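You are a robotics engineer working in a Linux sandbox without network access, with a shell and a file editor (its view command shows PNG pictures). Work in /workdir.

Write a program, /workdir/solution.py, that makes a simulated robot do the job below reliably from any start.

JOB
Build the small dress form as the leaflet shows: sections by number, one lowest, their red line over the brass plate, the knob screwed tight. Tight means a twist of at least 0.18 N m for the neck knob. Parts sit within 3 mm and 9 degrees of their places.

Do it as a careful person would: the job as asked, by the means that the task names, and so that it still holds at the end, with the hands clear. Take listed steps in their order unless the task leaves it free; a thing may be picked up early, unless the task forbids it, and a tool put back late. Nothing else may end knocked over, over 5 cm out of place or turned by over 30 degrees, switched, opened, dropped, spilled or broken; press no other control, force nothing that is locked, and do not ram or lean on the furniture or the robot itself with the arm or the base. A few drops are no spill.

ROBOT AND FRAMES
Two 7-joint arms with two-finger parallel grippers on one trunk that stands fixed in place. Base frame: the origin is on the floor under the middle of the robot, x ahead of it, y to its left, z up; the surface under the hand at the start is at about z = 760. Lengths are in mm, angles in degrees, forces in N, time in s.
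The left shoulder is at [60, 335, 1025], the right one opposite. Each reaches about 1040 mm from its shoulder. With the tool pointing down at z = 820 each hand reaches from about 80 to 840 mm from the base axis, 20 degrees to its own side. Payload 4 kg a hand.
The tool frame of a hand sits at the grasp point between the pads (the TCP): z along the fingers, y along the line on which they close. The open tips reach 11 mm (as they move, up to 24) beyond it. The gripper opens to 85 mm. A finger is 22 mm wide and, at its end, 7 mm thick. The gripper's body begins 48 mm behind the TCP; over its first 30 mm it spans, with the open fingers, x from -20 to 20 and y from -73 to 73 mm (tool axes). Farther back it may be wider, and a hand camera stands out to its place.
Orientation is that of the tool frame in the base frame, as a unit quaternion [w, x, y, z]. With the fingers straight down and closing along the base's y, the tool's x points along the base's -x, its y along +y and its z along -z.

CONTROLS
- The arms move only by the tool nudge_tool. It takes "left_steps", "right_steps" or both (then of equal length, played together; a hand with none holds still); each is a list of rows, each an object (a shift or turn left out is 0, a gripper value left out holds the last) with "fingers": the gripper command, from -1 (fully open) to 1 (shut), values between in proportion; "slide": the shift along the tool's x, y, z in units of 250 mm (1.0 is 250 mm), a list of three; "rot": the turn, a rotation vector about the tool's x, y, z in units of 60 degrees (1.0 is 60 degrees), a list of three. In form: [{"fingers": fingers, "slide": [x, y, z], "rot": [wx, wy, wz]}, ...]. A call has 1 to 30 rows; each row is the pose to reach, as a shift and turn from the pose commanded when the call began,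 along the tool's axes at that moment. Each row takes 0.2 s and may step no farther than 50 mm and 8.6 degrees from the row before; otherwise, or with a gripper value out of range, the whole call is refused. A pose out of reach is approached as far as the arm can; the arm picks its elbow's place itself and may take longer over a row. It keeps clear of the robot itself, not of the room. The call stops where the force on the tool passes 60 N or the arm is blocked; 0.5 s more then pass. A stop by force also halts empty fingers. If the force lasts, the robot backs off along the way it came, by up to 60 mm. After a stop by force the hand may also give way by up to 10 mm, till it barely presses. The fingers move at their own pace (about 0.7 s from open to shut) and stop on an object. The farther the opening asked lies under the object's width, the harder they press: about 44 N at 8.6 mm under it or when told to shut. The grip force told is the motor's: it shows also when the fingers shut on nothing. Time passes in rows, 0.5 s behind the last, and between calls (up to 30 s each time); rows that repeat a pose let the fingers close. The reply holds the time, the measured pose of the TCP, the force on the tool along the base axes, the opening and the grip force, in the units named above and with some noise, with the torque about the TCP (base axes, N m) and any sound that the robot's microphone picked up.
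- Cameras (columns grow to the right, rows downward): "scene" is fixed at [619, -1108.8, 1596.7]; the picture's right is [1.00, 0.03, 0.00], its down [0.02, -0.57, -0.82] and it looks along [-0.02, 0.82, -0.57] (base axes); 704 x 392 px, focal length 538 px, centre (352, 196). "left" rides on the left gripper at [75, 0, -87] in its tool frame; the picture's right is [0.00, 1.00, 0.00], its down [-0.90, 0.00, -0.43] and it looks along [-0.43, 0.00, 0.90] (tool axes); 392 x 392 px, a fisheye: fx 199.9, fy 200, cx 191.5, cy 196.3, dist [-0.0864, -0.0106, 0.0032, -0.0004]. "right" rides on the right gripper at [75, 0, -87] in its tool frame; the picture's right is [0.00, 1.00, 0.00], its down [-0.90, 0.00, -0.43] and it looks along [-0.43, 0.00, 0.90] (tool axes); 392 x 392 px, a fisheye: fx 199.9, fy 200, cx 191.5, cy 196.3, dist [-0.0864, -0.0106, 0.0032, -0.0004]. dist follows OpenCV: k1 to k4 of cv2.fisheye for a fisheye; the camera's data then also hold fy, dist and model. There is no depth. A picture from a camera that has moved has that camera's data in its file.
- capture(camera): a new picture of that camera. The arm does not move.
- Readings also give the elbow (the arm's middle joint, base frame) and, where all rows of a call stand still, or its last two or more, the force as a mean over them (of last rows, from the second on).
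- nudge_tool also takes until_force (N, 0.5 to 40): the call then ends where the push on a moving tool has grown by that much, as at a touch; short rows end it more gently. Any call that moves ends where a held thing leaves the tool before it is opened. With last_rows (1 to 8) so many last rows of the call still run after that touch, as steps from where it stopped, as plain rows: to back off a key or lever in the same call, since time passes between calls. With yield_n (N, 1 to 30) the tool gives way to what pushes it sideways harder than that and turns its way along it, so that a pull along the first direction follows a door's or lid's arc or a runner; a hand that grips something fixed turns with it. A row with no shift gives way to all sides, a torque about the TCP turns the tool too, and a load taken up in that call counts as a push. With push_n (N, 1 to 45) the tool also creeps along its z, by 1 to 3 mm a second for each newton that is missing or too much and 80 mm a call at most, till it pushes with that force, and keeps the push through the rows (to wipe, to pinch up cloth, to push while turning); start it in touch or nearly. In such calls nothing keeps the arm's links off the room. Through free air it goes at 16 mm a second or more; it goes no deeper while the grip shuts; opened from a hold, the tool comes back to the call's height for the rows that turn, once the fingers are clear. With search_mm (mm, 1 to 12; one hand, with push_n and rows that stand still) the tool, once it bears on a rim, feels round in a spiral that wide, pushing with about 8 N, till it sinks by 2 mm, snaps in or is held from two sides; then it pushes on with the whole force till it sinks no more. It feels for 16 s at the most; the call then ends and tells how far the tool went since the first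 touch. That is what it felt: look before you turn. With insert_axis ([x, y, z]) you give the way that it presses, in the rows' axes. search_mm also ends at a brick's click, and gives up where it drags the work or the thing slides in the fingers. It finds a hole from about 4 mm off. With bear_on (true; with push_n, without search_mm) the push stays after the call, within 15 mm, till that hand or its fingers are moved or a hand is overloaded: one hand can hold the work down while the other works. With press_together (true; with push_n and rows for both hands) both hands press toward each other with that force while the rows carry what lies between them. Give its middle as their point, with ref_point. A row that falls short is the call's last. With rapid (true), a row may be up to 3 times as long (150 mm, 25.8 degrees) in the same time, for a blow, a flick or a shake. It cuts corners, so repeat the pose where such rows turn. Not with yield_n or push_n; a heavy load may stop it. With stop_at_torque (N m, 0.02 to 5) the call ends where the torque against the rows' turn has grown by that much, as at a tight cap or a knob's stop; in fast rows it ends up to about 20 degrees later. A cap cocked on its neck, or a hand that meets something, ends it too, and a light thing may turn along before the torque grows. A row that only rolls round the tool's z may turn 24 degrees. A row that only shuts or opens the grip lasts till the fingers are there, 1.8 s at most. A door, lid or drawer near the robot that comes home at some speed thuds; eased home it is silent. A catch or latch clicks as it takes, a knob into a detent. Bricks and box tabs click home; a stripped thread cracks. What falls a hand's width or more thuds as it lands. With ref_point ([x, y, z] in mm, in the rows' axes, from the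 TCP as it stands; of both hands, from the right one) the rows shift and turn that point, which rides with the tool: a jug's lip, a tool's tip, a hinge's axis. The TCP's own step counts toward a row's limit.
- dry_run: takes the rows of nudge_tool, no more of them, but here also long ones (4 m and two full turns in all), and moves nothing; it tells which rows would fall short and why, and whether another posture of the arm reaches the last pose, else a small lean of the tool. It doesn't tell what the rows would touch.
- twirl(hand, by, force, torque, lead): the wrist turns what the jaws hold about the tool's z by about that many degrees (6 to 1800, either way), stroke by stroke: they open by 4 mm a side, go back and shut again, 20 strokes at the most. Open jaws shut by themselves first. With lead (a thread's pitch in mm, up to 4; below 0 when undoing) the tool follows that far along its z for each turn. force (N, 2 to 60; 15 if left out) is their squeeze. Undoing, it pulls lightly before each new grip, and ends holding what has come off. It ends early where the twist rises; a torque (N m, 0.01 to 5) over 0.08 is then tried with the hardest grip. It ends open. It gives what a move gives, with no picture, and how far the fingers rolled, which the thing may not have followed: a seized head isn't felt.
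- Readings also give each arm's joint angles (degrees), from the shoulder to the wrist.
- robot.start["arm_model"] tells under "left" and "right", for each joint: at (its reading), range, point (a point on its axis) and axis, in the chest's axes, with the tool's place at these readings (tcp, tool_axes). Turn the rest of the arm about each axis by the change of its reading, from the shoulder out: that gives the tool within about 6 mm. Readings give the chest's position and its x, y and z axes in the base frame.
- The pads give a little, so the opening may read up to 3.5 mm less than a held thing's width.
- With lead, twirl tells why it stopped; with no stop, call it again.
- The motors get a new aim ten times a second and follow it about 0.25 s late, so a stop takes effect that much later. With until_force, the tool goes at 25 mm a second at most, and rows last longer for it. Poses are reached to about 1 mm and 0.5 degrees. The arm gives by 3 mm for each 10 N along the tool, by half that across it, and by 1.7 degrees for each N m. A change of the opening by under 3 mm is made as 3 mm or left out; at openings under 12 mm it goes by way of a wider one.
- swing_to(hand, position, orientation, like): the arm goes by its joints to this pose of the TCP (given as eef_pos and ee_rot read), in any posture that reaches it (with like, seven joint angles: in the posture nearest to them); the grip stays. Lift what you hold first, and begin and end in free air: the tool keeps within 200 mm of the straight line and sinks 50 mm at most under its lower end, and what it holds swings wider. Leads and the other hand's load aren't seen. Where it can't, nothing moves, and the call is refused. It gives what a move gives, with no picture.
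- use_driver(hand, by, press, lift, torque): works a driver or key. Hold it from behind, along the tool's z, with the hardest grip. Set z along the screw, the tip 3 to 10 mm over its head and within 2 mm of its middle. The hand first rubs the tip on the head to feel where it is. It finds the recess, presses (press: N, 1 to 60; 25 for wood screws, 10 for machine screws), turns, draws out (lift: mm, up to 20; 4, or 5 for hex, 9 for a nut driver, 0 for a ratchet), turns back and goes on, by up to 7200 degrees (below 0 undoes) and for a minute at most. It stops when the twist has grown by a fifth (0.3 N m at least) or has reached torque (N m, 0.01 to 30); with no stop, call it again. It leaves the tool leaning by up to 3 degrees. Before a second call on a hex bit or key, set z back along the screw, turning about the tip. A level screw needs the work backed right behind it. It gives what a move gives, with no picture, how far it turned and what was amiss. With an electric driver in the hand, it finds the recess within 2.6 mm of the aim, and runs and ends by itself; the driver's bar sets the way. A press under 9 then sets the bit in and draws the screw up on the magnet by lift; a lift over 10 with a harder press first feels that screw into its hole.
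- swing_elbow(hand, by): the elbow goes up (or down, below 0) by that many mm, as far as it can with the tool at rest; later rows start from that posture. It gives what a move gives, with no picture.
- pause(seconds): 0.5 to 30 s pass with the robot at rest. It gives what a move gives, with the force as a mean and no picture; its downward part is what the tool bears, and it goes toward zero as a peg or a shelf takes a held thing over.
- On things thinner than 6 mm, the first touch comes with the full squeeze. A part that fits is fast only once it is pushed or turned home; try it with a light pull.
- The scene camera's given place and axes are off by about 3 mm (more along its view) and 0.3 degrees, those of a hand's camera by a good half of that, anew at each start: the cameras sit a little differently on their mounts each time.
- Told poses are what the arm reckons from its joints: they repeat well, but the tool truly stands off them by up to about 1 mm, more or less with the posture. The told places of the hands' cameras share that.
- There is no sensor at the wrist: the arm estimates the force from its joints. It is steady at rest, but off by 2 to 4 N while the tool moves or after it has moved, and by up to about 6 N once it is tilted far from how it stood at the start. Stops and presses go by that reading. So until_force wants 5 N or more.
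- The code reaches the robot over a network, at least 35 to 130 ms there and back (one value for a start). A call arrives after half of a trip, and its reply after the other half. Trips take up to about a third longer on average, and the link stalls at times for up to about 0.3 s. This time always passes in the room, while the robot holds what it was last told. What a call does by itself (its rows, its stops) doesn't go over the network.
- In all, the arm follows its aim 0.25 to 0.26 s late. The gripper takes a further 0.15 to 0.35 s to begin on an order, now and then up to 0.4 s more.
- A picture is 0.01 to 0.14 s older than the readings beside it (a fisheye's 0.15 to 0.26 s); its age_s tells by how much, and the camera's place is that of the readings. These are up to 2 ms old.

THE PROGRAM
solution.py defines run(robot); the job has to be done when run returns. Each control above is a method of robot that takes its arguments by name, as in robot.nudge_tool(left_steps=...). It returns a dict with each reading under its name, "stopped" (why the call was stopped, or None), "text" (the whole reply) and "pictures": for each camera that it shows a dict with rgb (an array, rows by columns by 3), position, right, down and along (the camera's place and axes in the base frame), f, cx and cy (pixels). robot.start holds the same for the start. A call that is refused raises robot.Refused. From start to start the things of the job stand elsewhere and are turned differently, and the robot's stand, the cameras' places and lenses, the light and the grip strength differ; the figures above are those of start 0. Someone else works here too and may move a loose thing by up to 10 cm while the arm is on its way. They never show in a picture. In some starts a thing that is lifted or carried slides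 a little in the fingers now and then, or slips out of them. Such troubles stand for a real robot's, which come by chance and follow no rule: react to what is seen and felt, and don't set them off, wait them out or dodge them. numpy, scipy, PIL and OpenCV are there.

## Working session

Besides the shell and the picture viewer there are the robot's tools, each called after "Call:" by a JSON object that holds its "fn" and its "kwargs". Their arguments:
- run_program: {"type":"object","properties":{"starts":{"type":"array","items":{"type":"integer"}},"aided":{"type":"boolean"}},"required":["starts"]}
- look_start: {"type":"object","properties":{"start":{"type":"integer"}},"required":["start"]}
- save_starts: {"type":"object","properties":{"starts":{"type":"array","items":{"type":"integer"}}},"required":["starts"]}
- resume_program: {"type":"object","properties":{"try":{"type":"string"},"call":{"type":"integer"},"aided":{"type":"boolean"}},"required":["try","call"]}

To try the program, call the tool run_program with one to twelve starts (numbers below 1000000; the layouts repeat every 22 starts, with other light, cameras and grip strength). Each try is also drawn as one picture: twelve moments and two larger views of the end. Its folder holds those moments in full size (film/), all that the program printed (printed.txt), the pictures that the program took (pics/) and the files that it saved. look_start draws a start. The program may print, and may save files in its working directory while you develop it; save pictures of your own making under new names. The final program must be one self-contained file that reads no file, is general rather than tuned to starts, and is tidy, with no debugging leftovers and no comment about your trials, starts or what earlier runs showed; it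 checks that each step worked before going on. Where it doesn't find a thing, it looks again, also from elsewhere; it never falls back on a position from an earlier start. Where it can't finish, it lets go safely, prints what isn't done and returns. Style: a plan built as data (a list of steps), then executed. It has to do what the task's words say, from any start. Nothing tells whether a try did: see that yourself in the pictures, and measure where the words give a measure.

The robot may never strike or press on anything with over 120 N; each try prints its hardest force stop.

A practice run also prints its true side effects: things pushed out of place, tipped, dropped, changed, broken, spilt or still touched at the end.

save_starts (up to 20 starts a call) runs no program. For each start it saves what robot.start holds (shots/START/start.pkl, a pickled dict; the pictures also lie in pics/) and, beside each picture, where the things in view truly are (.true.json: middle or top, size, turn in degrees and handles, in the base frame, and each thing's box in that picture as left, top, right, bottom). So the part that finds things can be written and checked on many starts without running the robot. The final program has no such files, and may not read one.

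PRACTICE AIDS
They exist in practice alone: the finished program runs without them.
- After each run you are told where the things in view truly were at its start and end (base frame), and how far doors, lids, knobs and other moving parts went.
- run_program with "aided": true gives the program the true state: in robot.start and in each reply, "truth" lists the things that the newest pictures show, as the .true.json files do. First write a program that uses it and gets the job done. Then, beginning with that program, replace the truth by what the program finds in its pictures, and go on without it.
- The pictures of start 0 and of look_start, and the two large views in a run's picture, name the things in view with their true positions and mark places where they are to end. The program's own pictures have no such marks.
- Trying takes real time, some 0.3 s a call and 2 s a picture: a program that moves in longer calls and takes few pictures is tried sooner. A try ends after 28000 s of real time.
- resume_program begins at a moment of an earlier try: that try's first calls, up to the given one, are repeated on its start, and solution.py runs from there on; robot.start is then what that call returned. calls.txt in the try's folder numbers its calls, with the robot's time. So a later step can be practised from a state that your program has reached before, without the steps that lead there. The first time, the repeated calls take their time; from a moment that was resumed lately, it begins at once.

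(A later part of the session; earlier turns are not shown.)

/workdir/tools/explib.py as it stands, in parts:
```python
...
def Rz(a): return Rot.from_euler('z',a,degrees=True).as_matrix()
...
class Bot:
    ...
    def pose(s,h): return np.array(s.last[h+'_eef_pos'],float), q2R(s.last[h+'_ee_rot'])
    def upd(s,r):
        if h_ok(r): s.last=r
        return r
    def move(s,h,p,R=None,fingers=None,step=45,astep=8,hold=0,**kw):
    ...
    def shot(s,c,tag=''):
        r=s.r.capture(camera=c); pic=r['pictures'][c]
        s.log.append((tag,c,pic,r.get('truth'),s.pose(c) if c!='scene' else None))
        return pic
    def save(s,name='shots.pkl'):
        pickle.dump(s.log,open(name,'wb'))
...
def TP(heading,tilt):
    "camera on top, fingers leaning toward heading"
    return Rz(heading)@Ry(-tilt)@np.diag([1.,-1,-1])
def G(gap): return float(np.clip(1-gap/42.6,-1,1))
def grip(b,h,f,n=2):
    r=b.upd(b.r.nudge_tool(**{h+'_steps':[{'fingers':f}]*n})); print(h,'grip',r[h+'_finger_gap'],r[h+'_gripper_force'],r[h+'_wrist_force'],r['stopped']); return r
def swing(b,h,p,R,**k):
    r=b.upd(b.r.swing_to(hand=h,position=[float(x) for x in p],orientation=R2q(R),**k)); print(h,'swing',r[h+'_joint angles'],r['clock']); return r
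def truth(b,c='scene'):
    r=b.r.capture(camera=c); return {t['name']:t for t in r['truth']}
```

View /workdir/view/a.png

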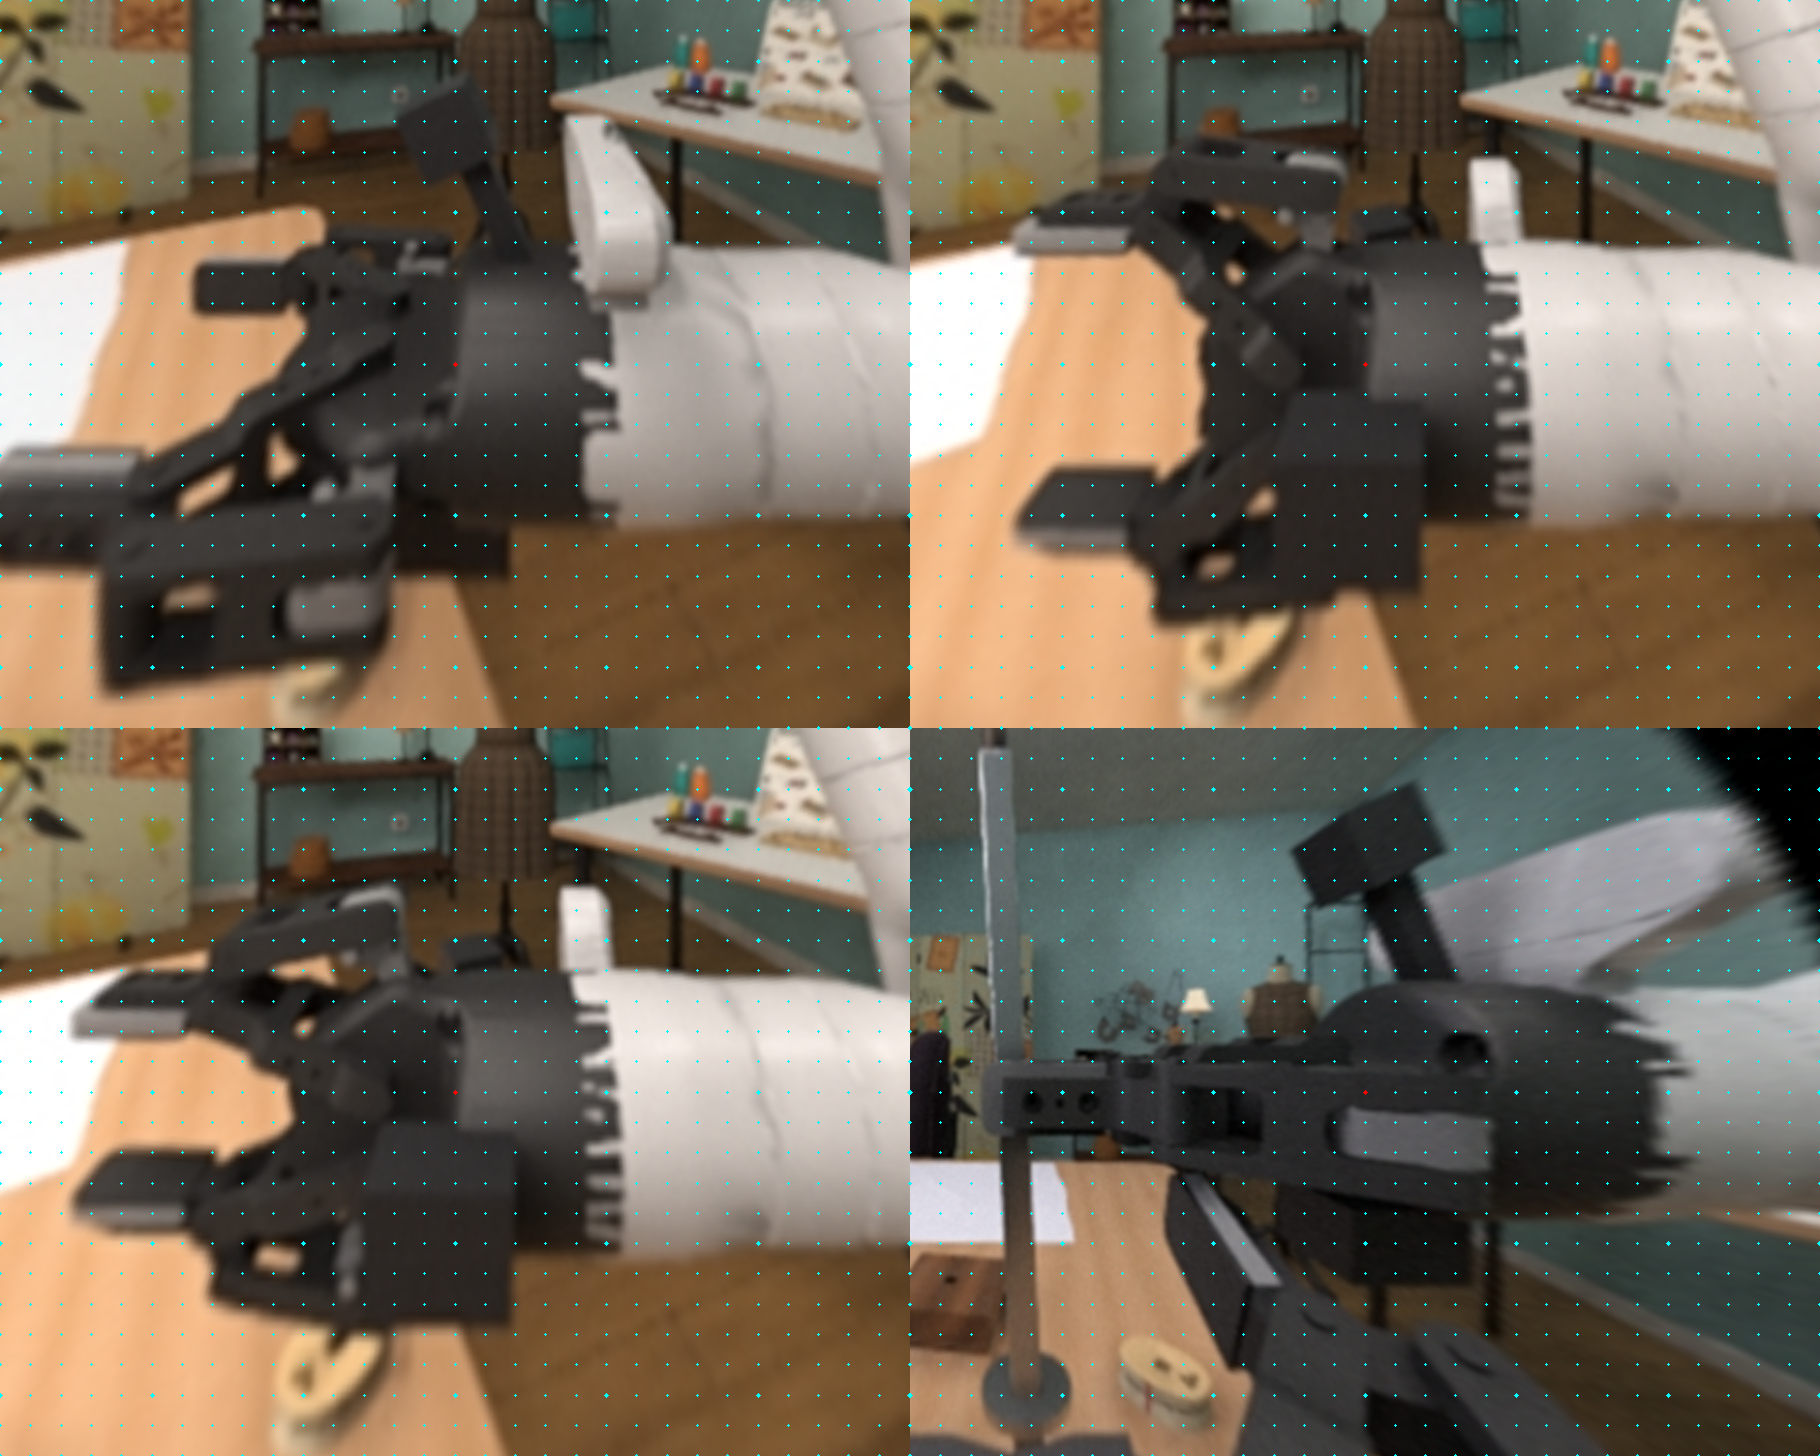

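View /workdir/view/b.png

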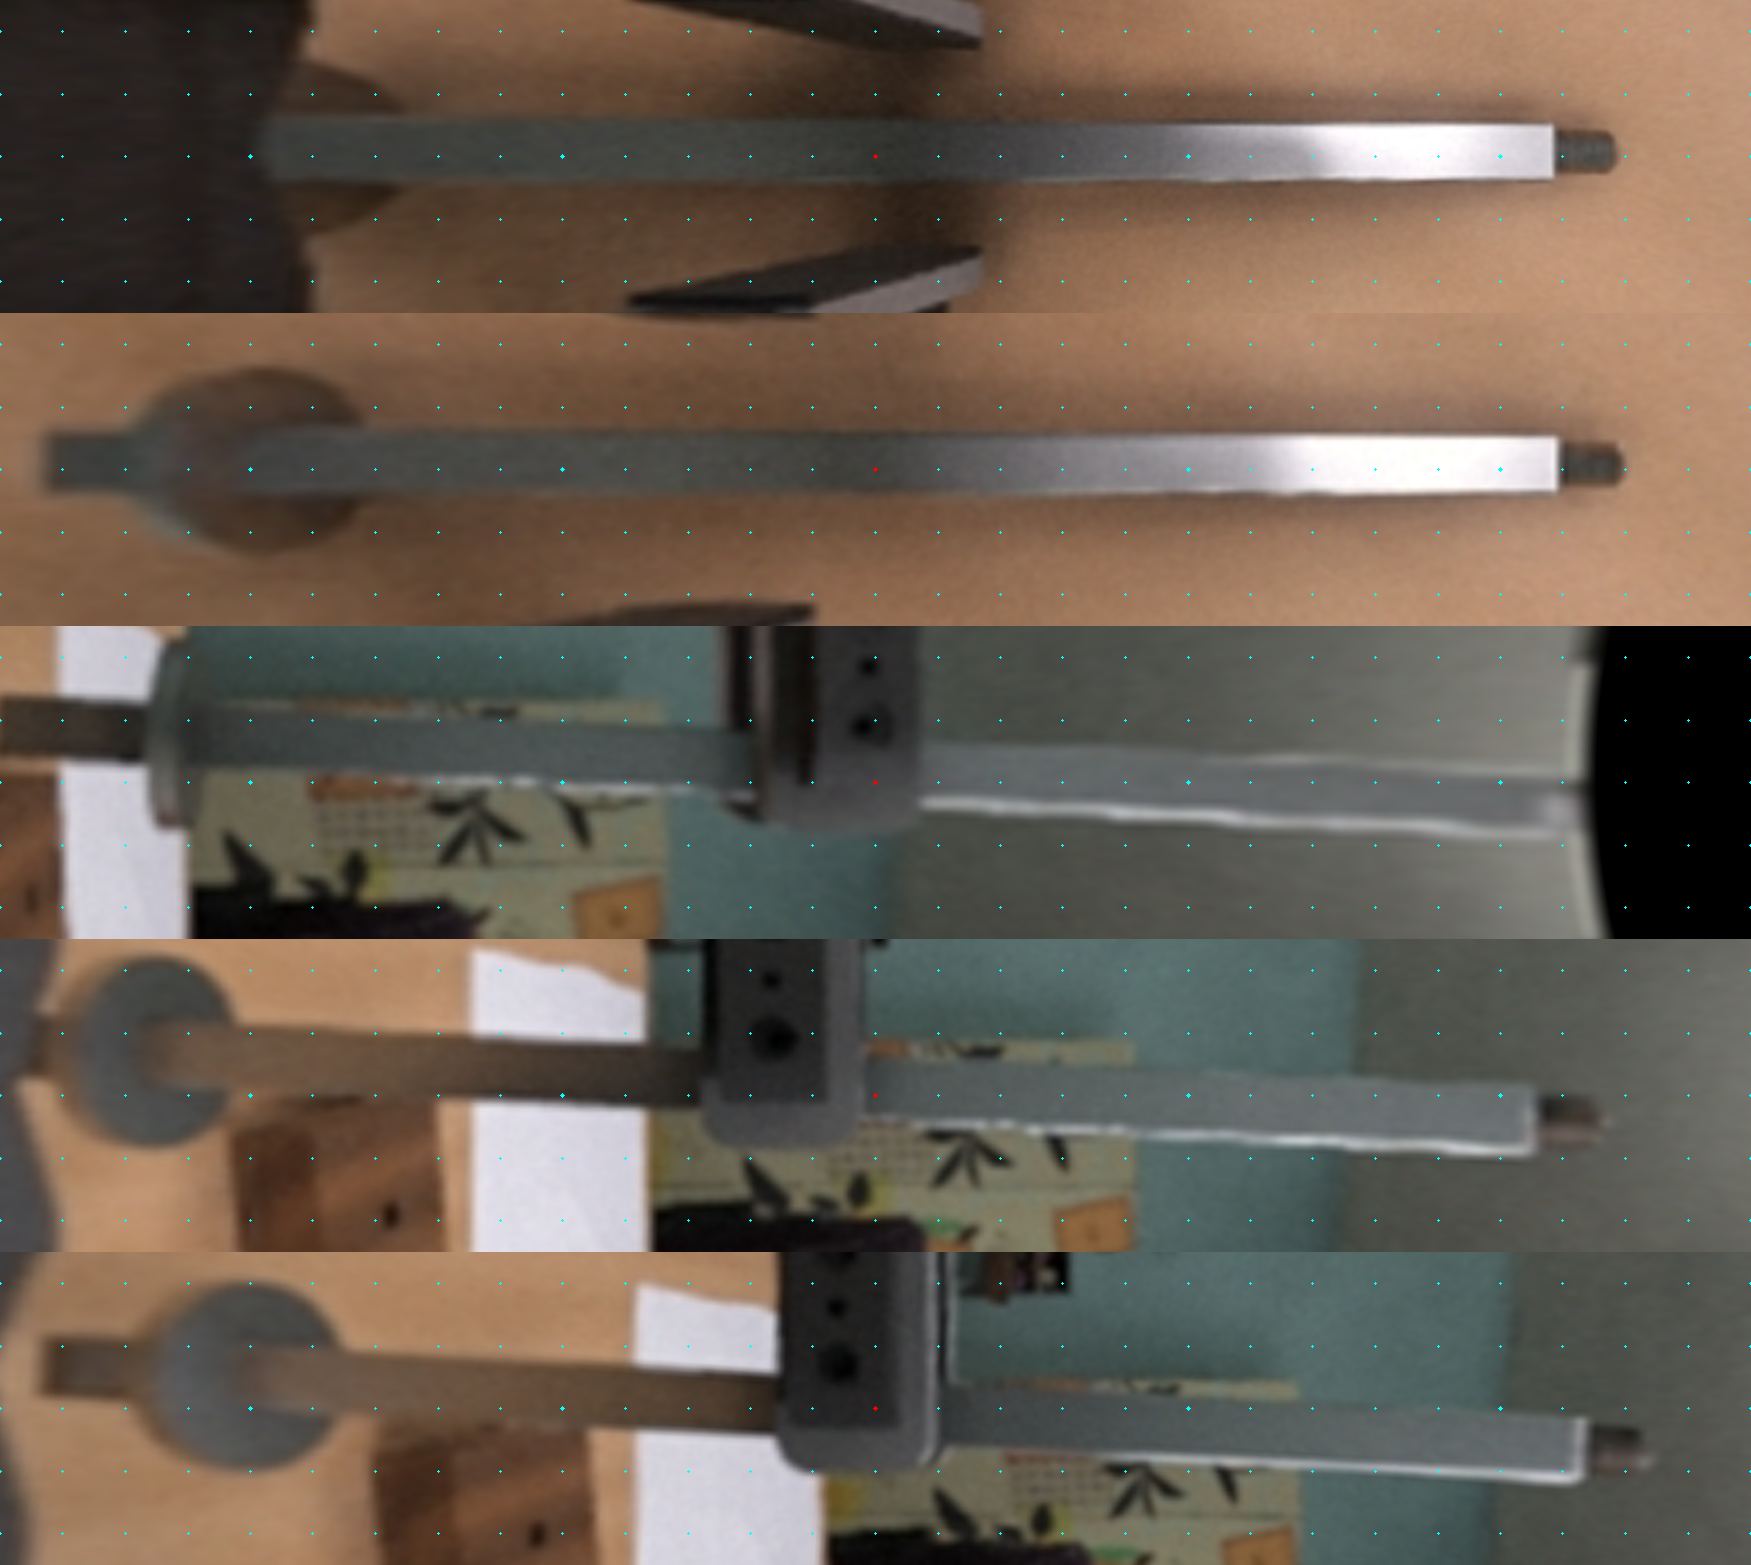

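```bash
cd /workdir; cat > tools/e5.py <<'E'
def run(robot):
    b=Bot(robot); h='right'
    T={t['name']:t for t in robot.start['truth']}
    b.move('left',[450,250,1080])
    swing(b,h,[500,-100,1000],TP(20,0))
    F=np.array(T['form foot']['centre'],float)
    b.move(h,[F[0],F[1],880],TP(30,0),fingers=G(55))
    b.move(h,[F[0],F[1],811],step=15,hold=1)
    grip(b,h,1)
    print(robot.pause(seconds=.5)['right_mean force'])
    b.move(h,[F[0],F[1],822],step=3)
    r=b.upd(robot.pause(seconds=.5)); print(r['right_mean force'],r['right_finger_gap']); print(truth(b)['form foot'])
    b.move(h,[F[0]-70,F[1]+10,822],TP(70,0),step=10)
    b.move(h,[F[0]-70,F[1]+10,811],step=3)
    grip(b,h,G(55)); b.move(h,[F[0]-70,F[1]+10,900],fingers=G(35))
    T=truth(b); print(T['form foot'])
    F=np.array(T['form foot']['centre'],float); fy=T['form foot']['yaw']
    P=np.array(T['form pole']['centre'],float); y=T['form pole']['yaw']-90
    b.move(h,[P[0],P[1],830],TP(y,0))
    b.move(h,[P[0],P[1],786],step=10,hold=1)
    grip(b,h,1)
    b.move(h,[P[0],P[1],850],step=10)
    hd=(fy-0+45)%90-45
    b.move(h,[600,-150,1000]); R=TP(hd,87); b.move(h,[F[0]-16*np.cos(np.radians(hd)),F[1]-16*np.sin(np.radians(hd)),940],R,hold=2)
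    t=truth(b)['form pole']; print(t); b.shot(h,'held')
    p,_=b.pose(h); d=F-np.array(t['centre']); d[2]=0
    b.move(h,p+d+[0,0,-10],R,hold=2); print(truth(b)['form pole'])
    r=b.move(h,p+d+[0,0,-60],R,step=3,until_force=8); print(r['text'])
    print(truth(b)['form pole'])
    b.save()
E
cat tools/explib.py tools/e5.py > solution.py
```

```text
(no output)
```

Call:
{"fn": "run_program", "kwargs": {"starts": [2], "aided": true}}

```text
start 2: the program ran to its end; ended at 43 s after 26 calls; force stops 0; side effects: df pole is still touched; picture: runs/008_start2/film.png
truly, at the start (base frame, mm): form foot middle [582.0, -27.0, 777.0], turned 146.0 degrees; form pole middle [734.0, -259.0, 770.0], turned 166.0 degrees; hem spacer middle [730.0, 4.0, 770.0], turned -13.0 degrees; hem section middle [326.0, 209.0, 772.0], turned -26.0 degrees; hip section middle [526.0, -196.0, 772.0], turned 32.0 degrees; belly section middle [588.0, 140.0, 771.0], turned -41.0 degrees; waist section middle [650.0, -294.0, 771.0], turned 163.0 degrees; rib section middle [353.0, 50.0, 771.0], turned 59.0 degrees; bust section middle [527.0, 231.0, 773.0], turned -45.0 degrees; shoulder section middle [437.0, 114.0, 773.0], turned -33.0 degrees; form neck middle [437.0, -112.0, 770.0], turned -91.0 degrees; neck knob middle [674.0, -129.0, 775.0], turned 27.0 degrees; leaflet middle [773.0, 260.0, 893.0], turned -63.0 degrees
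truly, at the end (base frame, mm): form foot middle [582.0, -27.0, 777.0], turned 146.0 degrees; form pole middle [582.0, -27.0, 917.0], turned 56.0 degrees; hem spacer middle [730.0, 4.0, 770.0], turned -13.0 degrees; hem section middle [326.0, 209.0, 772.0], turned -26.0 degrees; hip section middle [526.0, -196.0, 772.0], turned 32.0 degrees; belly section middle [588.0, 140.0, 771.0], turned -41.0 degrees; waist section middle [650.0, -294.0, 771.0], turned 163.0 degrees; rib section middle [353.0, 50.0, 771.0], turned 59.0 degrees; bust section middle [527.0, 231.0, 773.0], turned -45.0 degrees; shoulder section middle [437.0, 114.0, 773.0], turned -33.0 degrees; form neck middle [437.0, -112.0, 770.0], turned -91.0 degrees; neck knob middle [674.0, -129.0, 775.0], turned 27.0 degrees; leaflet middle [773.0, 260.0, 893.0], turned -63.0 degrees; pole block middle [838.0, -284.0, 777.0], turned -68.0 degrees
 0.9] 0.12 stop None F [-1.9, -2.5, 0.4] gap 35.2 J [12.8, 63.3, 22.6, 42.1, -20.5, 77.3, 78.4] []
right to [ 734. -259.  786.] err [-0.3 -0.4 -0.1] 0.4 stop None F [-1.2, -2.4, -0.2] gap 35.2 J [13.1, 65.6, 21.7, 45.5, -20.6, 71.5, 78.9] []
right grip 10.0 22.7 [-1.2, -2.4, 0.0] None
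right to [ 734. -259.  850.] err [ 0.1 -0.6 -0.1] 0.16 stop None F [-1.1, -2.0, -3.3] gap 10.0 J [12.5, 62.0, 21.6, 41.2, -19.1, 79.0, 77.7] []
right to [ 600 -150 1000] err [-0.3  0.3  1. ] 0.0 stop None F [-0.5, -2.2, -3.1] gap 10.0 J [30.1, 38.6, 24.3, 61.5, -14.7, 82.6, 67.0] []
right to [568.7 -18.1 940. ] err [ 0.2 -0.1 -0.4] 0.33 stop None F [0.3, -2.3, -1.3] gap 10.0 J [98.6, 92.4, 83.4, 86.0, 0.1, 46.1, -96.4] []
{'name': 'form pole', 'centre': [582.0, -26.0, 935.0], 'size': [30.0, 30.0, 246.0], 'yaw': 56.0, 'tilt': 6, 'foot_top_z': [811.0, 1059.0]}
right to [568.9 -19.2 929.6] err [-0.1  0.1  0.2] 0.46 stop None F [-0.1, -1.2, -2.0] gap 10.0 J [98.4, 93.2, 82.9, 85.3, -0.3, 46.9, -97.1] []
{'name': 'form pole', 'centre': [582.0, -27.0, 925.0], 'size': [30.0, 30.0, 246.0], 'yaw': 56.0, 'tilt': 6, 'foot_top_z': [801.0, 1049.0]}
right to [568.9 -19.2 879.6] err [-0.2  0.6 42.2] 0.38 stop stopped in row 6 (right hand): the force on the tool changed by as much as was asked; the commanded pose now lies on the row's line, as far along as the tool got F [0.0, -2.1, -1.0] gap 10.0 J [98.3, 94.2, 82.6, 84.8, -0.6, 47.2, -97.8] []
clock: 42.7
left_eef_pos: [449.8, 249.9, 1079.7]
left_ee_rot: [0.0, 0.0, 1.0, 0.0]
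left_wrist_force: [0.8, 0.7, 0.7]
left_ft_torque: [-0.14, -0.02, 0.02]
left_finger_gap: 85.2
left_gripper_force: 0.2
left_joint angles: [-21.0, 16.5, -43.7, 85.6, 11.4, 82.4, 157.0]
left_elbow: [164.9, 378.0, 1429.1]
right_eef_pos: [568.7, -18.6, 921.8]
right_ee_rot: [0.202, 0.693, -0.215, 0.657]
right_wrist_force: [0.0, -2.1, -1.0]
right_ft_torque: [-0.14, 0.3, 0.49]
right_finger_gap: 10.0
right_gripper_force: 22.8
right_joint angles: [98.3, 94.2, 82.6, 84.8, -0.6, 47.2, -97.8]
right_elbow: [10.0, 86.0, 988.0]
right joints allow a turn about the tool's z of: [110.0, -320.0]
chest position: [0.1, -0.1, 1024.9]
chest axes: [[1.0, 0.0, 0.0], [0.0, 1.0, 0.0], [0.0, 0.0, 1.0]]
stopped in row 6 (right hand): the force on the tool changed by as much as was asked; the commanded pose now lies on the row's line, as far along as the tool got
{'name': 'form pole', 'centre': [582.0, -27.0, 917.0], 'size': [30.0, 30.0, 246.0], 'yaw': 56.0, 'tilt': 6, 'foot_top_z': [793.0, 1041.0]}
```

```bash
cd /workdir; cat $(ls -d runs/* | tail -1)/printed.txt | grep -v -E "^(chest|left_|right_e|right_j|right_g)" | cut -c1-320 | head -22
```

```text
left to [ 450  250 1080] err [-0.3 -0.2 -0.3] 0.32 stop None F [0.0, 1.6, 0.3] gap 85.2 J [-21.2, 16.4, -43.8, 85.8, 11.3, 82.2, 157.2] []
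right swing [53.5, 31.5, 43.9, 80.0, -21.9, 77.2, 11.0] 8.6
right to [582. -27. 880.] err [ 0.6 -0.9 -0.7] 0.48 stop None F [-1.9, -3.0, -1.0] gap 55.2 J [46.5, 51.0, 36.5, 65.0, -28.9, 72.5, 17.6] []
right to [582. -27. 811.] err [-0.2 -0.2  0.4] 0.59 stop None F [-1.7, -3.1, -0.3] gap 55.2 J [45.9, 55.3, 33.8, 69.2, -30.5, 64.2, 19.4] []
right grip 35.2 22.5 [-2.9, -4.6, 2.9] None
[-2.96, -4.48, 2.83]
right to [582. -27. 822.] err [-0.2  1.2 -1.8] 0.14 stop stopped in row 3 (right hand): the held thing left the tool; the commanded pose is now the measured one F [-1.0, -3.6, -1.4] gap 0.0 J [46.1, 54.7, 33.9, 68.7, -30.0, 65.1, 19.0] []
[-1.06, -3.66, -1.4] 0.0
{'name': 'form foot', 'centre': [582.0, -27.0, 777.0], 'size': [128.0, 128.0, 34.0], 'yaw': 146.0, 'tilt': 0, 'foot_top_z': [760.0, 794.0]}
right to [512. -17. 822.] err [-0.1 -0.9  0.3] 0.24 stop None F [-0.5, -2.1, -0.4] gap 0.0 J [48.5, 46.6, 25.1, 82.7, -22.1, 55.6, 52.5] []
right to [512. -17. 811.] err [ 0.3  0.6 -0.1] 0.16 stop None F [-0.9, -2.2, -0.3] gap 0.0 J [48.3, 47.7, 24.6, 82.8, -22.5, 54.3, 52.4] []
right grip 55.2 0.0 [-1.1, -2.3, -0.2] None
right to [512. -17. 900.] err [-1.   0.3 -0.2] 0.0 stop None F [-0.7, -1.1, -1.9] gap 35.2 J [48.9, 40.8, 25.9, 77.8, -18.4, 65.5, 49.2] []
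{'name': 'form foot', 'centre': [582.0, -27.0, 777.0], 'size': [128.0, 128.0, 34.0], 'yaw': 146.0, 'tilt': 0, 'foot_top_z': [760.0, 794.0]}
right to [ 734. -259.  830.] err [ 0.9 -0.1  0.9] 0.12 stop None F [-1.9, -2.5, 0.4] gap 35.2 J [12.8, 63.3, 22.6, 42.1, -20.5, 77.3, 78.4] []
right to [ 734. -259.  786.] err [-0.3 -0.4 -0.1] 0.4 stop None F [-1.2, -2.4, -0.2] gap 35.2 J [13.1, 65.6, 21.7, 45.5, -20.6, 71.5, 78.9] []
right grip 10.0 22.7 [-1.2, -2.4, 0.0] None
right to [ 734. -259.  850.] err [ 0.1 -0.6 -0.1] 0.16 stop None F [-1.1, -2.0, -3.3] gap 10.0 J [12.5, 62.0, 21.6, 41.2, -19.1, 79.0, 77.7] []
right to [ 600 -150 1000] err [-0.3  0.3  1. ] 0.0 stop None F [-0.5, -2.2, -3.1] gap 10.0 J [30.1, 38.6, 24.3, 61.5, -14.7, 82.6, 67.0] []
right to [568.7 -18.1 940. ] err [ 0.2 -0.1 -0.4] 0.33 stop None F [0.3, -2.3, -1.3] gap 10.0 J [98.6, 92.4, 83.4, 86.0, 0.1, 46.1, -96.4] []
{'name': 'form pole', 'centre': [582.0, -26.0, 935.0], 'size': [30.0, 30.0, 246.0], 'yaw': 56.0, 'tilt': 6, 'foot_top_z': [811.0, 1059.0]}
right to [568.9 -19.2 929.6] err [-0.1  0.1  0.2] 0.46 stop None F [-0.1, -1.2, -2.0] gap 10.0 J [98.4, 93.2, 82.9, 85.3, -0.3, 46.9, -97.1] []
```

```bash
cd /workdir; cat > tools/e6.py <<'E'
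def run(robot):
    b=Bot(robot); h='right'
    T={t['name']:t for t in robot.start['truth']}
    b.move('left',[450,250,1080])
    swing(b,h,[500,-100,1000],TP(20,0),like=[25,25,0,80,0,75,0])
    F=np.array(T['form foot']['centre'],float)
    b.move(h,[F[0],F[1],880],TP(30,0),fingers=G(55))
    b.move(h,[F[0],F[1],808],step=15,hold=1)
    grip(b,h,1)
    for i in range(1,4):
        r=b.move(h,[F[0]-25*i,F[1]+5*i,808],TP(30,0),step=5); print(r['right_ft_torque'])
    print(truth(b)['form foot'])
    for i in range(1,4):
        r=b.move(h,[F[0]-75,F[1]+15,808],TP(30+15*i,0),astep=4); print(r['right_ft_torque'])
    print(truth(b)['form foot'])
    for i in range(1,5):
        r=b.move(h,[F[0]-75,F[1]+15,808+2*i],step=1)
    grip(b,h,G(55)); b.move(h,[F[0]-70,F[1]+10,900],fingers=G(35))
    T=truth(b); print(T['form foot'])
    F=np.array(T['form foot']['centre'],float); fy=T['form foot']['yaw']
    P=np.array(T['form pole']['centre'],float); y=T['form pole']['yaw']-90
    b.move(h,[P[0],P[1],830],TP(y,0))
    b.move(h,[P[0],P[1],786],step=10,hold=1)
    grip(b,h,1)
    b.move(h,[P[0],P[1],850],step=10)
    hd=(fy-45)%90+45
    b.move(h,[600,-150,1000]); R=TP(hd,93); b.move(h,[F[0]-16*np.cos(np.radians(hd)),F[1]-16*np.sin(np.radians(hd)),940],R,hold=2)
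    t=truth(b)['form pole']; print(t); b.shot(h,'held')
    p,_=b.pose(h); d=F-np.array(t['centre']); d[2]=0
    b.move(h,p+d+[0,0,-10],R,hold=2); print(truth(b)['form pole'])
    r=b.move(h,p+d+[0,0,-60],R,step=3,until_force=8); print(r['text'])
    print(truth(b)['form pole'])
    b.save()
E
cat tools/explib.py tools/e6.py > solution.py
```

```text
(no output)
```

Call:
{"fn": "run_program", "kwargs": {"starts": [2], "aided": true}}

```text
start 2: the program ran to its end; ended at 53 s after 32 calls; force stops 0; side effects: df pole is still touched; picture: runs/009_start2/film.png
truly, at the start (base frame, mm): form foot middle [582.0, -27.0, 777.0], turned 146.0 degrees; form pole middle [734.0, -259.0, 770.0], turned 166.0 degrees; hem spacer middle [730.0, 4.0, 770.0], turned -13.0 degrees; hem section middle [326.0, 209.0, 772.0], turned -26.0 degrees; hip section middle [526.0, -196.0, 772.0], turned 32.0 degrees; belly section middle [588.0, 140.0, 771.0], turned -41.0 degrees; waist section middle [650.0, -294.0, 771.0], turned 163.0 degrees; rib section middle [353.0, 50.0, 771.0], turned 59.0 degrees; bust section middle [527.0, 231.0, 773.0], turned -45.0 degrees; shoulder section middle [437.0, 114.0, 773.0], turned -33.0 degrees; form neck middle [437.0, -112.0, 770.0], turned -91.0 degrees; neck knob middle [674.0, -129.0, 775.0], turned 27.0 degrees; leaflet middle [773.0, 260.0, 893.0], turned -63.0 degrees
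truly, at the end (base frame, mm): form foot middle [572.0, -24.0, 777.0], turned 145.0 degrees; form pole middle [572.0, -25.0, 892.0], turned 145.0 degrees; hem spacer middle [730.0, 4.0, 770.0], turned -13.0 degrees; hem section middle [326.0, 209.0, 772.0], turned -26.0 degrees; hip section middle [526.0, -196.0, 772.0], turned 32.0 degrees; belly section middle [588.0, 140.0, 771.0], turned -41.0 degrees; waist section middle [650.0, -294.0, 771.0], turned 163.0 degrees; rib section middle [353.0, 50.0, 771.0], turned 59.0 degrees; bust section middle [527.0, 231.0, 773.0], turned -45.0 degrees; shoulder section middle [437.0, 114.0, 773.0], turned -33.0 degrees; form neck middle [437.0, -112.0, 770.0], turned -91.0 degrees; neck knob middle [674.0, -129.0, 775.0], turned 27.0 degrees; leaflet middle [773.0, 260.0, 893.0], turned -63.0 degrees; pole block middle [838.0, -284.0, 777.0], turned -68.0 degrees
None F [-2.3, -1.6, 0.4] gap 34.8 J [2.9, 63.4, -10.7, 40.8, 9.7, 76.4, 66.3] []
right to [ 734. -259.  786.] err [-0.2 -1.7 -0.5] 0.0 stop None F [-1.5, -2.1, -0.4] gap 34.8 J [2.3, 65.6, -10.5, 44.6, 10.0, 70.4, 66.3] []
right grip 10.0 23.2 [-1.5, -2.1, -0.4] None
right to [ 734. -259.  850.] err [0.  0.4 0.2] 0.0 stop None F [-1.0, -1.8, -3.5] gap 10.0 J [2.7, 62.2, -10.8, 40.0, 9.6, 78.3, 66.6] []
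right to [ 600 -150 1000] err [-0.2 -0.1 -0.8] 0.16 stop None F [-2.3, -3.5, -1.7] gap 10.0 J [12.2, 38.6, -12.8, 60.6, 8.0, 81.5, 52.8] []
right to [562.8 -37.1 940. ] err [ 0.8 -0.1 -0.2] 0.14 stop None F [0.5, -1.6, -2.4] gap 10.0 J [-41.5, 114.0, -86.2, 125.0, 8.2, -28.1, 107.2] []
{'name': 'form pole', 'centre': [574.0, -26.0, 942.0], 'size': [30.0, 30.0, 246.0], 'yaw': 145.0, 'tilt': 0, 'foot_top_z': [819.0, 1065.0]}
right to [561.6 -35.2 929.8] err [-0.3  1.1 -0.4] 0.19 stop None F [-0.1, -1.5, -1.9] gap 10.0 J [-41.5, 115.6, -85.3, 124.8, 9.7, -27.9, 107.6] []
{'name': 'form pole', 'centre': [571.0, -23.0, 932.0], 'size': [30.0, 30.0, 246.0], 'yaw': 145.0, 'tilt': 0, 'foot_top_z': [809.0, 1055.0]}
right to [561.6 -35.2 879.8] err [ 0.2 -0.8 10. ] 0.43 stop stopped in row 17 (right hand): the force on the tool changed by as much as was asked; the commanded pose now lies on the row's line, as far along as the tool got F [1.2, -1.6, -1.8] gap 10.0 J [-44.0, 121.5, -82.1, 121.8, 15.3, -23.1, 108.3] []
clock: 52.6
left_eef_pos: [449.8, 249.9, 1079.8]
left_ee_rot: [0.0, 0.0, 1.0, 0.0]
left_wrist_force: [0.9, 1.4, 0.6]
left_ft_torque: [-0.23, 0.1, 0.04]
left_finger_gap: 85.2
left_gripper_force: 0.1
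left_joint angles: [-21.0, 16.5, -43.7, 85.6, 11.4, 82.5, 157.0]
left_elbow: [165.1, 377.9, 1429.0]
right_eef_pos: [561.8, -36.0, 889.8]
right_ee_rot: [-0.335, 0.608, 0.317, 0.646]
right_wrist_force: [1.2, -1.6, -1.8]
right_ft_torque: [-0.5, 0.01, 0.2]
right_finger_gap: 10.0
right_gripper_force: 22.4
right_joint angles: [-44.0, 121.5, -82.1, 121.8, 15.3, -23.1, 108.3]
right_elbow: [313.2, -589.0, 810.8]
right joints allow a turn about the tool's z of: [300.0, -180.0]
chest position: [0.1, -0.1, 1024.9]
chest axes: [[1.0, 0.0, 0.0], [0.0, 1.0, 0.0], [0.0, 0.0, 1.0]]
stopped in row 17 (right hand): the force on the tool changed by as much as was asked; the commanded pose now lies on the row's line, as far along as the tool got
{'name': 'form pole', 'centre': [572.0, -25.0, 892.0], 'size': [30.0, 30.0, 246.0], 'yaw': 145.0, 'tilt': 0, 'foot_top_z': [769.0, 1015.0]}
```

```bash
cd /workdir; cat $(ls -d runs/* | tail -1)/printed.txt | grep -v -E "^(chest|left_|right_e|right_j|right_g)" | cut -c1-320 | head -24
```

```text
left to [ 450  250 1080] err [-0.6 -0.1 -0.1] 0.34 stop None F [-0.1, 1.4, 0.4] gap 85.2 J [-21.3, 16.3, -43.8, 85.8, 11.2, 82.1, 157.2] []
right swing [29.8, 27.5, 4.0, 78.9, -2.0, 73.6, -5.6] 9.4
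right to [582. -27. 880.] err [0.3 0.7 0.1] 0.26 stop None F [-3.2, -1.9, -1.3] gap 55.2 J [31.5, 48.0, 2.9, 63.7, -2.1, 68.5, 1.2] []
right to [582. -27. 808.] err [-0.3 -0.8 -0.1] 0.23 stop None F [-1.3, -2.5, 0.1] gap 55.2 J [31.1, 52.6, 2.4, 68.6, -2.2, 58.9, 1.5] []
right grip 37.9 22.0 [-1.9, -3.7, 2.5] None
right to [557. -22. 808.] err [ 6.1 -1.2  9.8] 1.03 stop stopped in row 6 (right hand): the held thing left the tool; the commanded pose is now the measured one F [-0.4, -1.6, -0.2] gap 0.0 J [33.0, 49.6, 2.8, 73.0, -1.7, 56.7, -0.4] []
[0.23, -0.03, 0.05]
right to [532. -17. 808.] err [0.6 0.  0.7] 0.17 stop None F [-1.2, -2.9, -0.1] gap 0.0 J [34.6, 48.2, 2.3, 78.2, -2.0, 53.6, -1.8] []
[0.44, -0.19, 0.04]
right to [507. -12. 808.] err [-0.6  0.3 -0.6] 0.21 stop None F [-0.6, -2.3, -0.6] gap 0.0 J [36.6, 46.3, 2.2, 82.8, -2.0, 51.0, -3.7] []
[0.47, 0.09, 0.09]
{'name': 'form foot', 'centre': [572.0, -24.0, 777.0], 'size': [128.0, 128.0, 34.0], 'yaw': 145.0, 'tilt': 0, 'foot_top_z': [760.0, 794.0]}
right to [507. -12. 808.] err [ 0.7 -0.1  0.1] 0.6 stop None F [-1.0, -2.2, -0.9] gap 0.0 J [34.0, 46.3, -1.9, 82.8, 1.4, 50.7, 8.3] []
[0.16, -0.1, 0.04]
right to [507. -12. 808.] err [-0.1  0.3  0. ] 0.36 stop None F [-0.5, -1.7, 0.5] gap 0.0 J [32.1, 46.7, -5.9, 82.2, 5.6, 51.5, 20.7] []
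[0.17, 0.06, 0.15]
right to [507. -12. 808.] err [ 0.  -0.1 -0.3] 0.3 stop None F [-2.2, -3.0, -0.7] gap 0.0 J [29.7, 46.9, -9.9, 82.5, 9.1, 51.3, 32.6] []
[0.4, -0.25, 0.08]
{'name': 'form foot', 'centre': [572.0, -24.0, 777.0], 'size': [128.0, 128.0, 34.0], 'yaw': 145.0, 'tilt': 0, 'foot_top_z': [760.0, 794.0]}
right to [507. -12. 810.] err [ 0.1 -0.1  0.8] 0.19 stop None F [-1.5, -2.5, -1.1] gap 0.0 J [29.6, 46.7, -9.9, 82.4, 9.0, 51.6, 32.5] []
right to [507. -12. 812.] err [ 0.   0.  -0.1] 0.0 stop None F [-1.1, -2.9, -1.3] gap 0.0 J [29.6, 46.6, -9.9, 82.3, 9.0, 51.8, 32.6] []
right to [507. -12. 814.] err [0.2 0.  0.1] 0.0 stop None F [-0.4, -2.7, -1.2] gap 0.0 J [29.6, 46.4, -9.9, 82.2, 9.0, 52.1, 32.6] []
right to [507. -12. 816.] err [-0.1  0.1 -0.1] 0.0 stop None F [-0.6, -2.2, -0.7] gap 0.0 J [29.6, 46.2, -10.0, 82.2, 9.0, 52.3, 32.6] []
right grip 54.8 0.1 [-0.5, -2.2, -0.7] None
```

```bash
cd /workdir; cat > tools/kin.py <<'E'
import numpy as np
from scipy.spatial.transform import Rotation as Rot
def _r(axis,a):
    a=np.radians(np.asarray(a,float)); c,s=np.cos(a),np.sin(a); M=np.zeros(a.shape+(3,3))
    i,j=(axis+1)%3,(axis+2)%3
    M[...,axis,axis]=1; M[...,i,i]=c; M[...,j,j]=c; M[...,j,i]=s; M[...,i,j]=-s
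    return M
class Arm:
    def __init__(s,model,chest):
        pt=np.array(model['point'])+chest; ax=np.array(model['axis']); q=np.array(model['at'])
        s.range=np.array(model['range']); s.sh=pt[1]; s.sh=np.array([pt[0][0],pt[0][1],pt[1][2]])
        tcp=np.array(model['tcp'])+chest
        s.L=[np.linalg.norm(pt[3]-pt[1]),np.linalg.norm(pt[5]-pt[3]),np.linalg.norm(tcp-pt[5])]
        s.sign=np.ones(7); R=np.eye(3)
        for i in range(7):
            k=2 if i%2==0 else 1
            s.sign[i]=np.sign(R[:,k]@ax[i]); R=R@_r(k,s.sign[i]*q[i])
        s.off=R.T@np.array(model['tool_axes']).T
        s.model=model; s.chest=chest
    def fk(s,q):
        a=np.asarray(q)*s.sign
        R=_r(2,a[...,0])@_r(1,a[...,1]); e=s.sh+s.L[0]*R[...,2]
        R=R@_r(2,a[...,2])@_r(1,a[...,3]); w=e+s.L[1]*R[...,2]
        R=R@_r(2,a[...,4])@_r(1,a[...,5])@_r(2,a[...,6])@s.off
        return e,w,w+s.L[2]*R[...,2],R
    def exact(s,q):
        m=s.model; R=np.eye(3); t=np.zeros(3)
        for i in range(7):
            Ri=Rot.from_rotvec(np.array(m['axis'][i])*(q[i]-m['at'][i]),degrees=True).as_matrix(); p=np.array(m['point'][i])
            t=R@(p-Ri@p)+t; R=R@Ri
        return R@np.array(m['tcp'])+t+s.chest, R@np.array(m['tool_axes']).T
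E
python3 -c "
import sys; sys.path.insert(0,'tools')
from kin import *; import pickle
np.set_printoptions(precision=2,suppress=True)
s=pickle.load(open('shots/2/start.pkl','rb'))
for h in ('left','right'):
    A=Arm(s['arm_model'][h],np.array(s['chest position'])); print(A.sh,A.L,A.sign,A.off)
    print(A.fk(s[h+'_joint angles'])[:3],s[h+'_eef_pos'],s[h+'_elbow'])
    print(A.exact(np.zeros(7)))
for q,p in [([-44.0, 121.5, -82.1, 121.8, 15.3, -23.1, 108.3],[561.8, -36.0, 889.8]),([98.3, 94.2, 82.6, 84.8, -0.6, 47.2, -97.8],[568.7, -18.6, 921.8]),([2.3, 65.6, -10.5, 44.6, 10.0, 70.4, 66.3],[734,-260.7,785.5]),([-1.7, 77.4, -20.3, 44.7, 28.6, -4.1, -5.5],[1005.3,-200.3,835.])]:
    print(A.fk(q)[2]-p,A.exact(q)[0]-p)
"
```

```text
[  60.1  329.9 1024.9] [np.float64(420.81165620738216), np.float64(314.35055272736514), np.float64(309.5001453957655)] [-1.  1.  1.  1.  1.  1.  1.] [[-1.  0.  0.]
 [-0. -1.  0.]
 [ 0.  0.  1.]]
(array([ 274.49,  343.76, 1386.74]), array([ 525.83,  161.64, 1336.95]), array([ 525.59,  161.39, 1027.45])) [518.3, 163.1, 1031.8] [270.2, 350.9, 1388.9]
(array([  59.92,  328.64, 2069.47]), array([[-1., -0., -0.],
       [ 0., -1.,  0.],
       [-0.,  0.,  1.]]))
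[  60.1 -330.1 1024.9] [np.float64(420.7793840006899), np.float64(314.4551319345894), np.float64(309.50084006348027)] [ 1.  1. -1.  1. -1.  1. -1.] [[-1. -0.  0.]
 [ 0. -1.  0.]
 [ 0.  0.  1.]]
(array([ 172.02, -400.31, 1424.4 ]), array([ 421.89, -210.63, 1402.76]), array([ 421.59, -211.55, 1093.25])) [408.2, -211.7, 1096.7] [161.9, -405.1, 1425.9]
(array([  60.12, -328.82, 2069.5 ]), array([[-1., -0., -0.],
       [ 0., -1., -0.],
       [-0., -0.,  1.]]))
[  2.11  11.64 -11.65] [-0.07 -0.25 -0.6 ]
[-10.    -0.01  13.24] [0.03 0.41 0.36]
[ 0.86 -1.27 -1.49] [-0.33 -0.34  0.63]
[ 1.36 -0.6  -3.68] [ 0.14 -0.16  0.51]
```

```bash
cd /workdir; cat >> tools/kin.py <<'E'
    def postures(s,p,R,swivel=np.arange(-30,76,7.5)):
        w=np.asarray(p,float)-s.L[2]*R[:,2]-s.sh; d=np.linalg.norm(w); u=w/d
        a,b=s.L[:2]
        if not 250<d<a+b-4: return np.zeros((0,7)),np.zeros(0)
        up=np.array([0,0,1.])-u[2]*u; up/=np.linalg.norm(up); out=np.cross(up,u)*np.sign(s.sh[1])
        t=(a*a-b*b+d*d)/(2*d); sw=np.radians(swivel)[:,None]
        e=t*u+np.sqrt(a*a-t*t)*(np.cos(sw)*up+np.sin(sw)*out); f=(w-e)/b; e=e/a
        res=[];sws=[]
        for k in (1,-1):
            a1=np.degrees(np.arctan2(k*e[:,1],k*e[:,0])); a2=k*np.degrees(np.arccos(e[:,2]))
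            M=_r(2,a1)@_r(1,a2); g=np.einsum('nji,nj->ni',M,f)
            a3=np.degrees(np.arctan2(g[:,1],g[:,0])); a4=np.degrees(np.arccos(np.clip(g[:,2],-1,1)))
            N=(M@_r(2,a3)@_r(1,a4)).transpose(0,2,1)@R@s.off.T
            for m in (1,-1):
                a5=np.degrees(np.arctan2(m*N[:,1,2],m*N[:,0,2])); a6=m*np.degrees(np.arccos(np.clip(N[:,2,2],-1,1)))
                a7=np.degrees(np.arctan2(m*N[:,2,1],-m*N[:,2,0]))
                res.append(np.stack([a1,a2,a3,a4,a5,a6,a7],1)*s.sign); sws.append(swivel)
        q=np.concatenate(res); sws=np.concatenate(sws)
        room=np.minimum(q-s.range[:,0],s.range[:,1]-q); room[:,3]=np.minimum(50,s.range[3,1]-q[:,3]+15)
        cost=((sws-15)/40)**2+(np.clip(1-room/45,0,None)**2).sum(1)*3+((q[:,[0,2,4]]/120)**2).sum(1)
        ok=room.min(1)>5
        return q[ok],cost[ok]
E
cat >> tools/explib.py <<'E'
def goto(b,h,p,R):
    if not hasattr(b,'arms'):
        import pickle as _p
        b.arms={k:Arm(MODEL[k],np.array(b.last['chest position'])) for k in MODEL}
    q,c=b.arms[h].postures(p,R); c=c+(np.abs(q-b.last[h+'_joint angles']).max(1)/200)**2
    q=q[np.argmin(c)]; print('like',np.round(q))
    return swing(b,h,p,R,like=[float(x) for x in q])
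E
python3 -c "
import pickle
s=pickle.load(open('shots/2/start.pkl','rb')); open('tools/model2.py','w').write('MODEL='+repr(s['arm_model'])+'\n')"
cat > tools/e7.py <<'E'
def run(robot):
    b=Bot(robot); h='right'
    print(list(robot.start))
    p,R=b.pose(h)
    r=b.move(h,p+[0,0,-4],R,step=1,until_force=15); print(truth(b)['form pole'])
    r=b.move(h,p+[0,0,6],R,step=1); print(truth(b)['form pole'])
    r=b.move(h,p+[0,0,-4],R,step=1,until_force=8); print(truth(b)['form pole'])
    grip(b,h,G(50)); print(truth(b)['form pole'])
    b.move(h,p-R[:,2]*45+[0,0,10],R)
    b.move(h,p-R[:,2]*45+[0,0,200],R)
    T=truth(b); F=np.array(T['form foot']['centre'],float); F[2]=1015
    R=TP(-35,55); d=Rz(-35)[:,0]
    goto(b,h,F-d*60+[0,0,60],R)
    for back,up in ((60,60),(60,10),(11,30),(11,0),(-20,40),(-45,30)):
        b.move(h,F-d*back+[0,0,up],R,hold=2); b.shot(h,'top')
    b.move(h,F-d*60+[0,0,60],R,fingers=1)
    b.move(h,F-d*45+[0,0,-15],R)
    for back in (30,26,22,18,14):
        b.move(h,F-d*back+[0,0,-15],R,step=2); print(truth(b)['form pole'])
    b.move(h,F-d*50+[0,0,-15],R,step=2); print(truth(b)['form pole'])
    b.save()
E
cat tools/explib.py tools/kin.py tools/model2.py tools/e7.py > solution.py; tail -3 runs/009_start2/calls.txt
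```

```text
30 48.6 s capture
31 52.6 s nudge_tool
32 52.7 s capture
```

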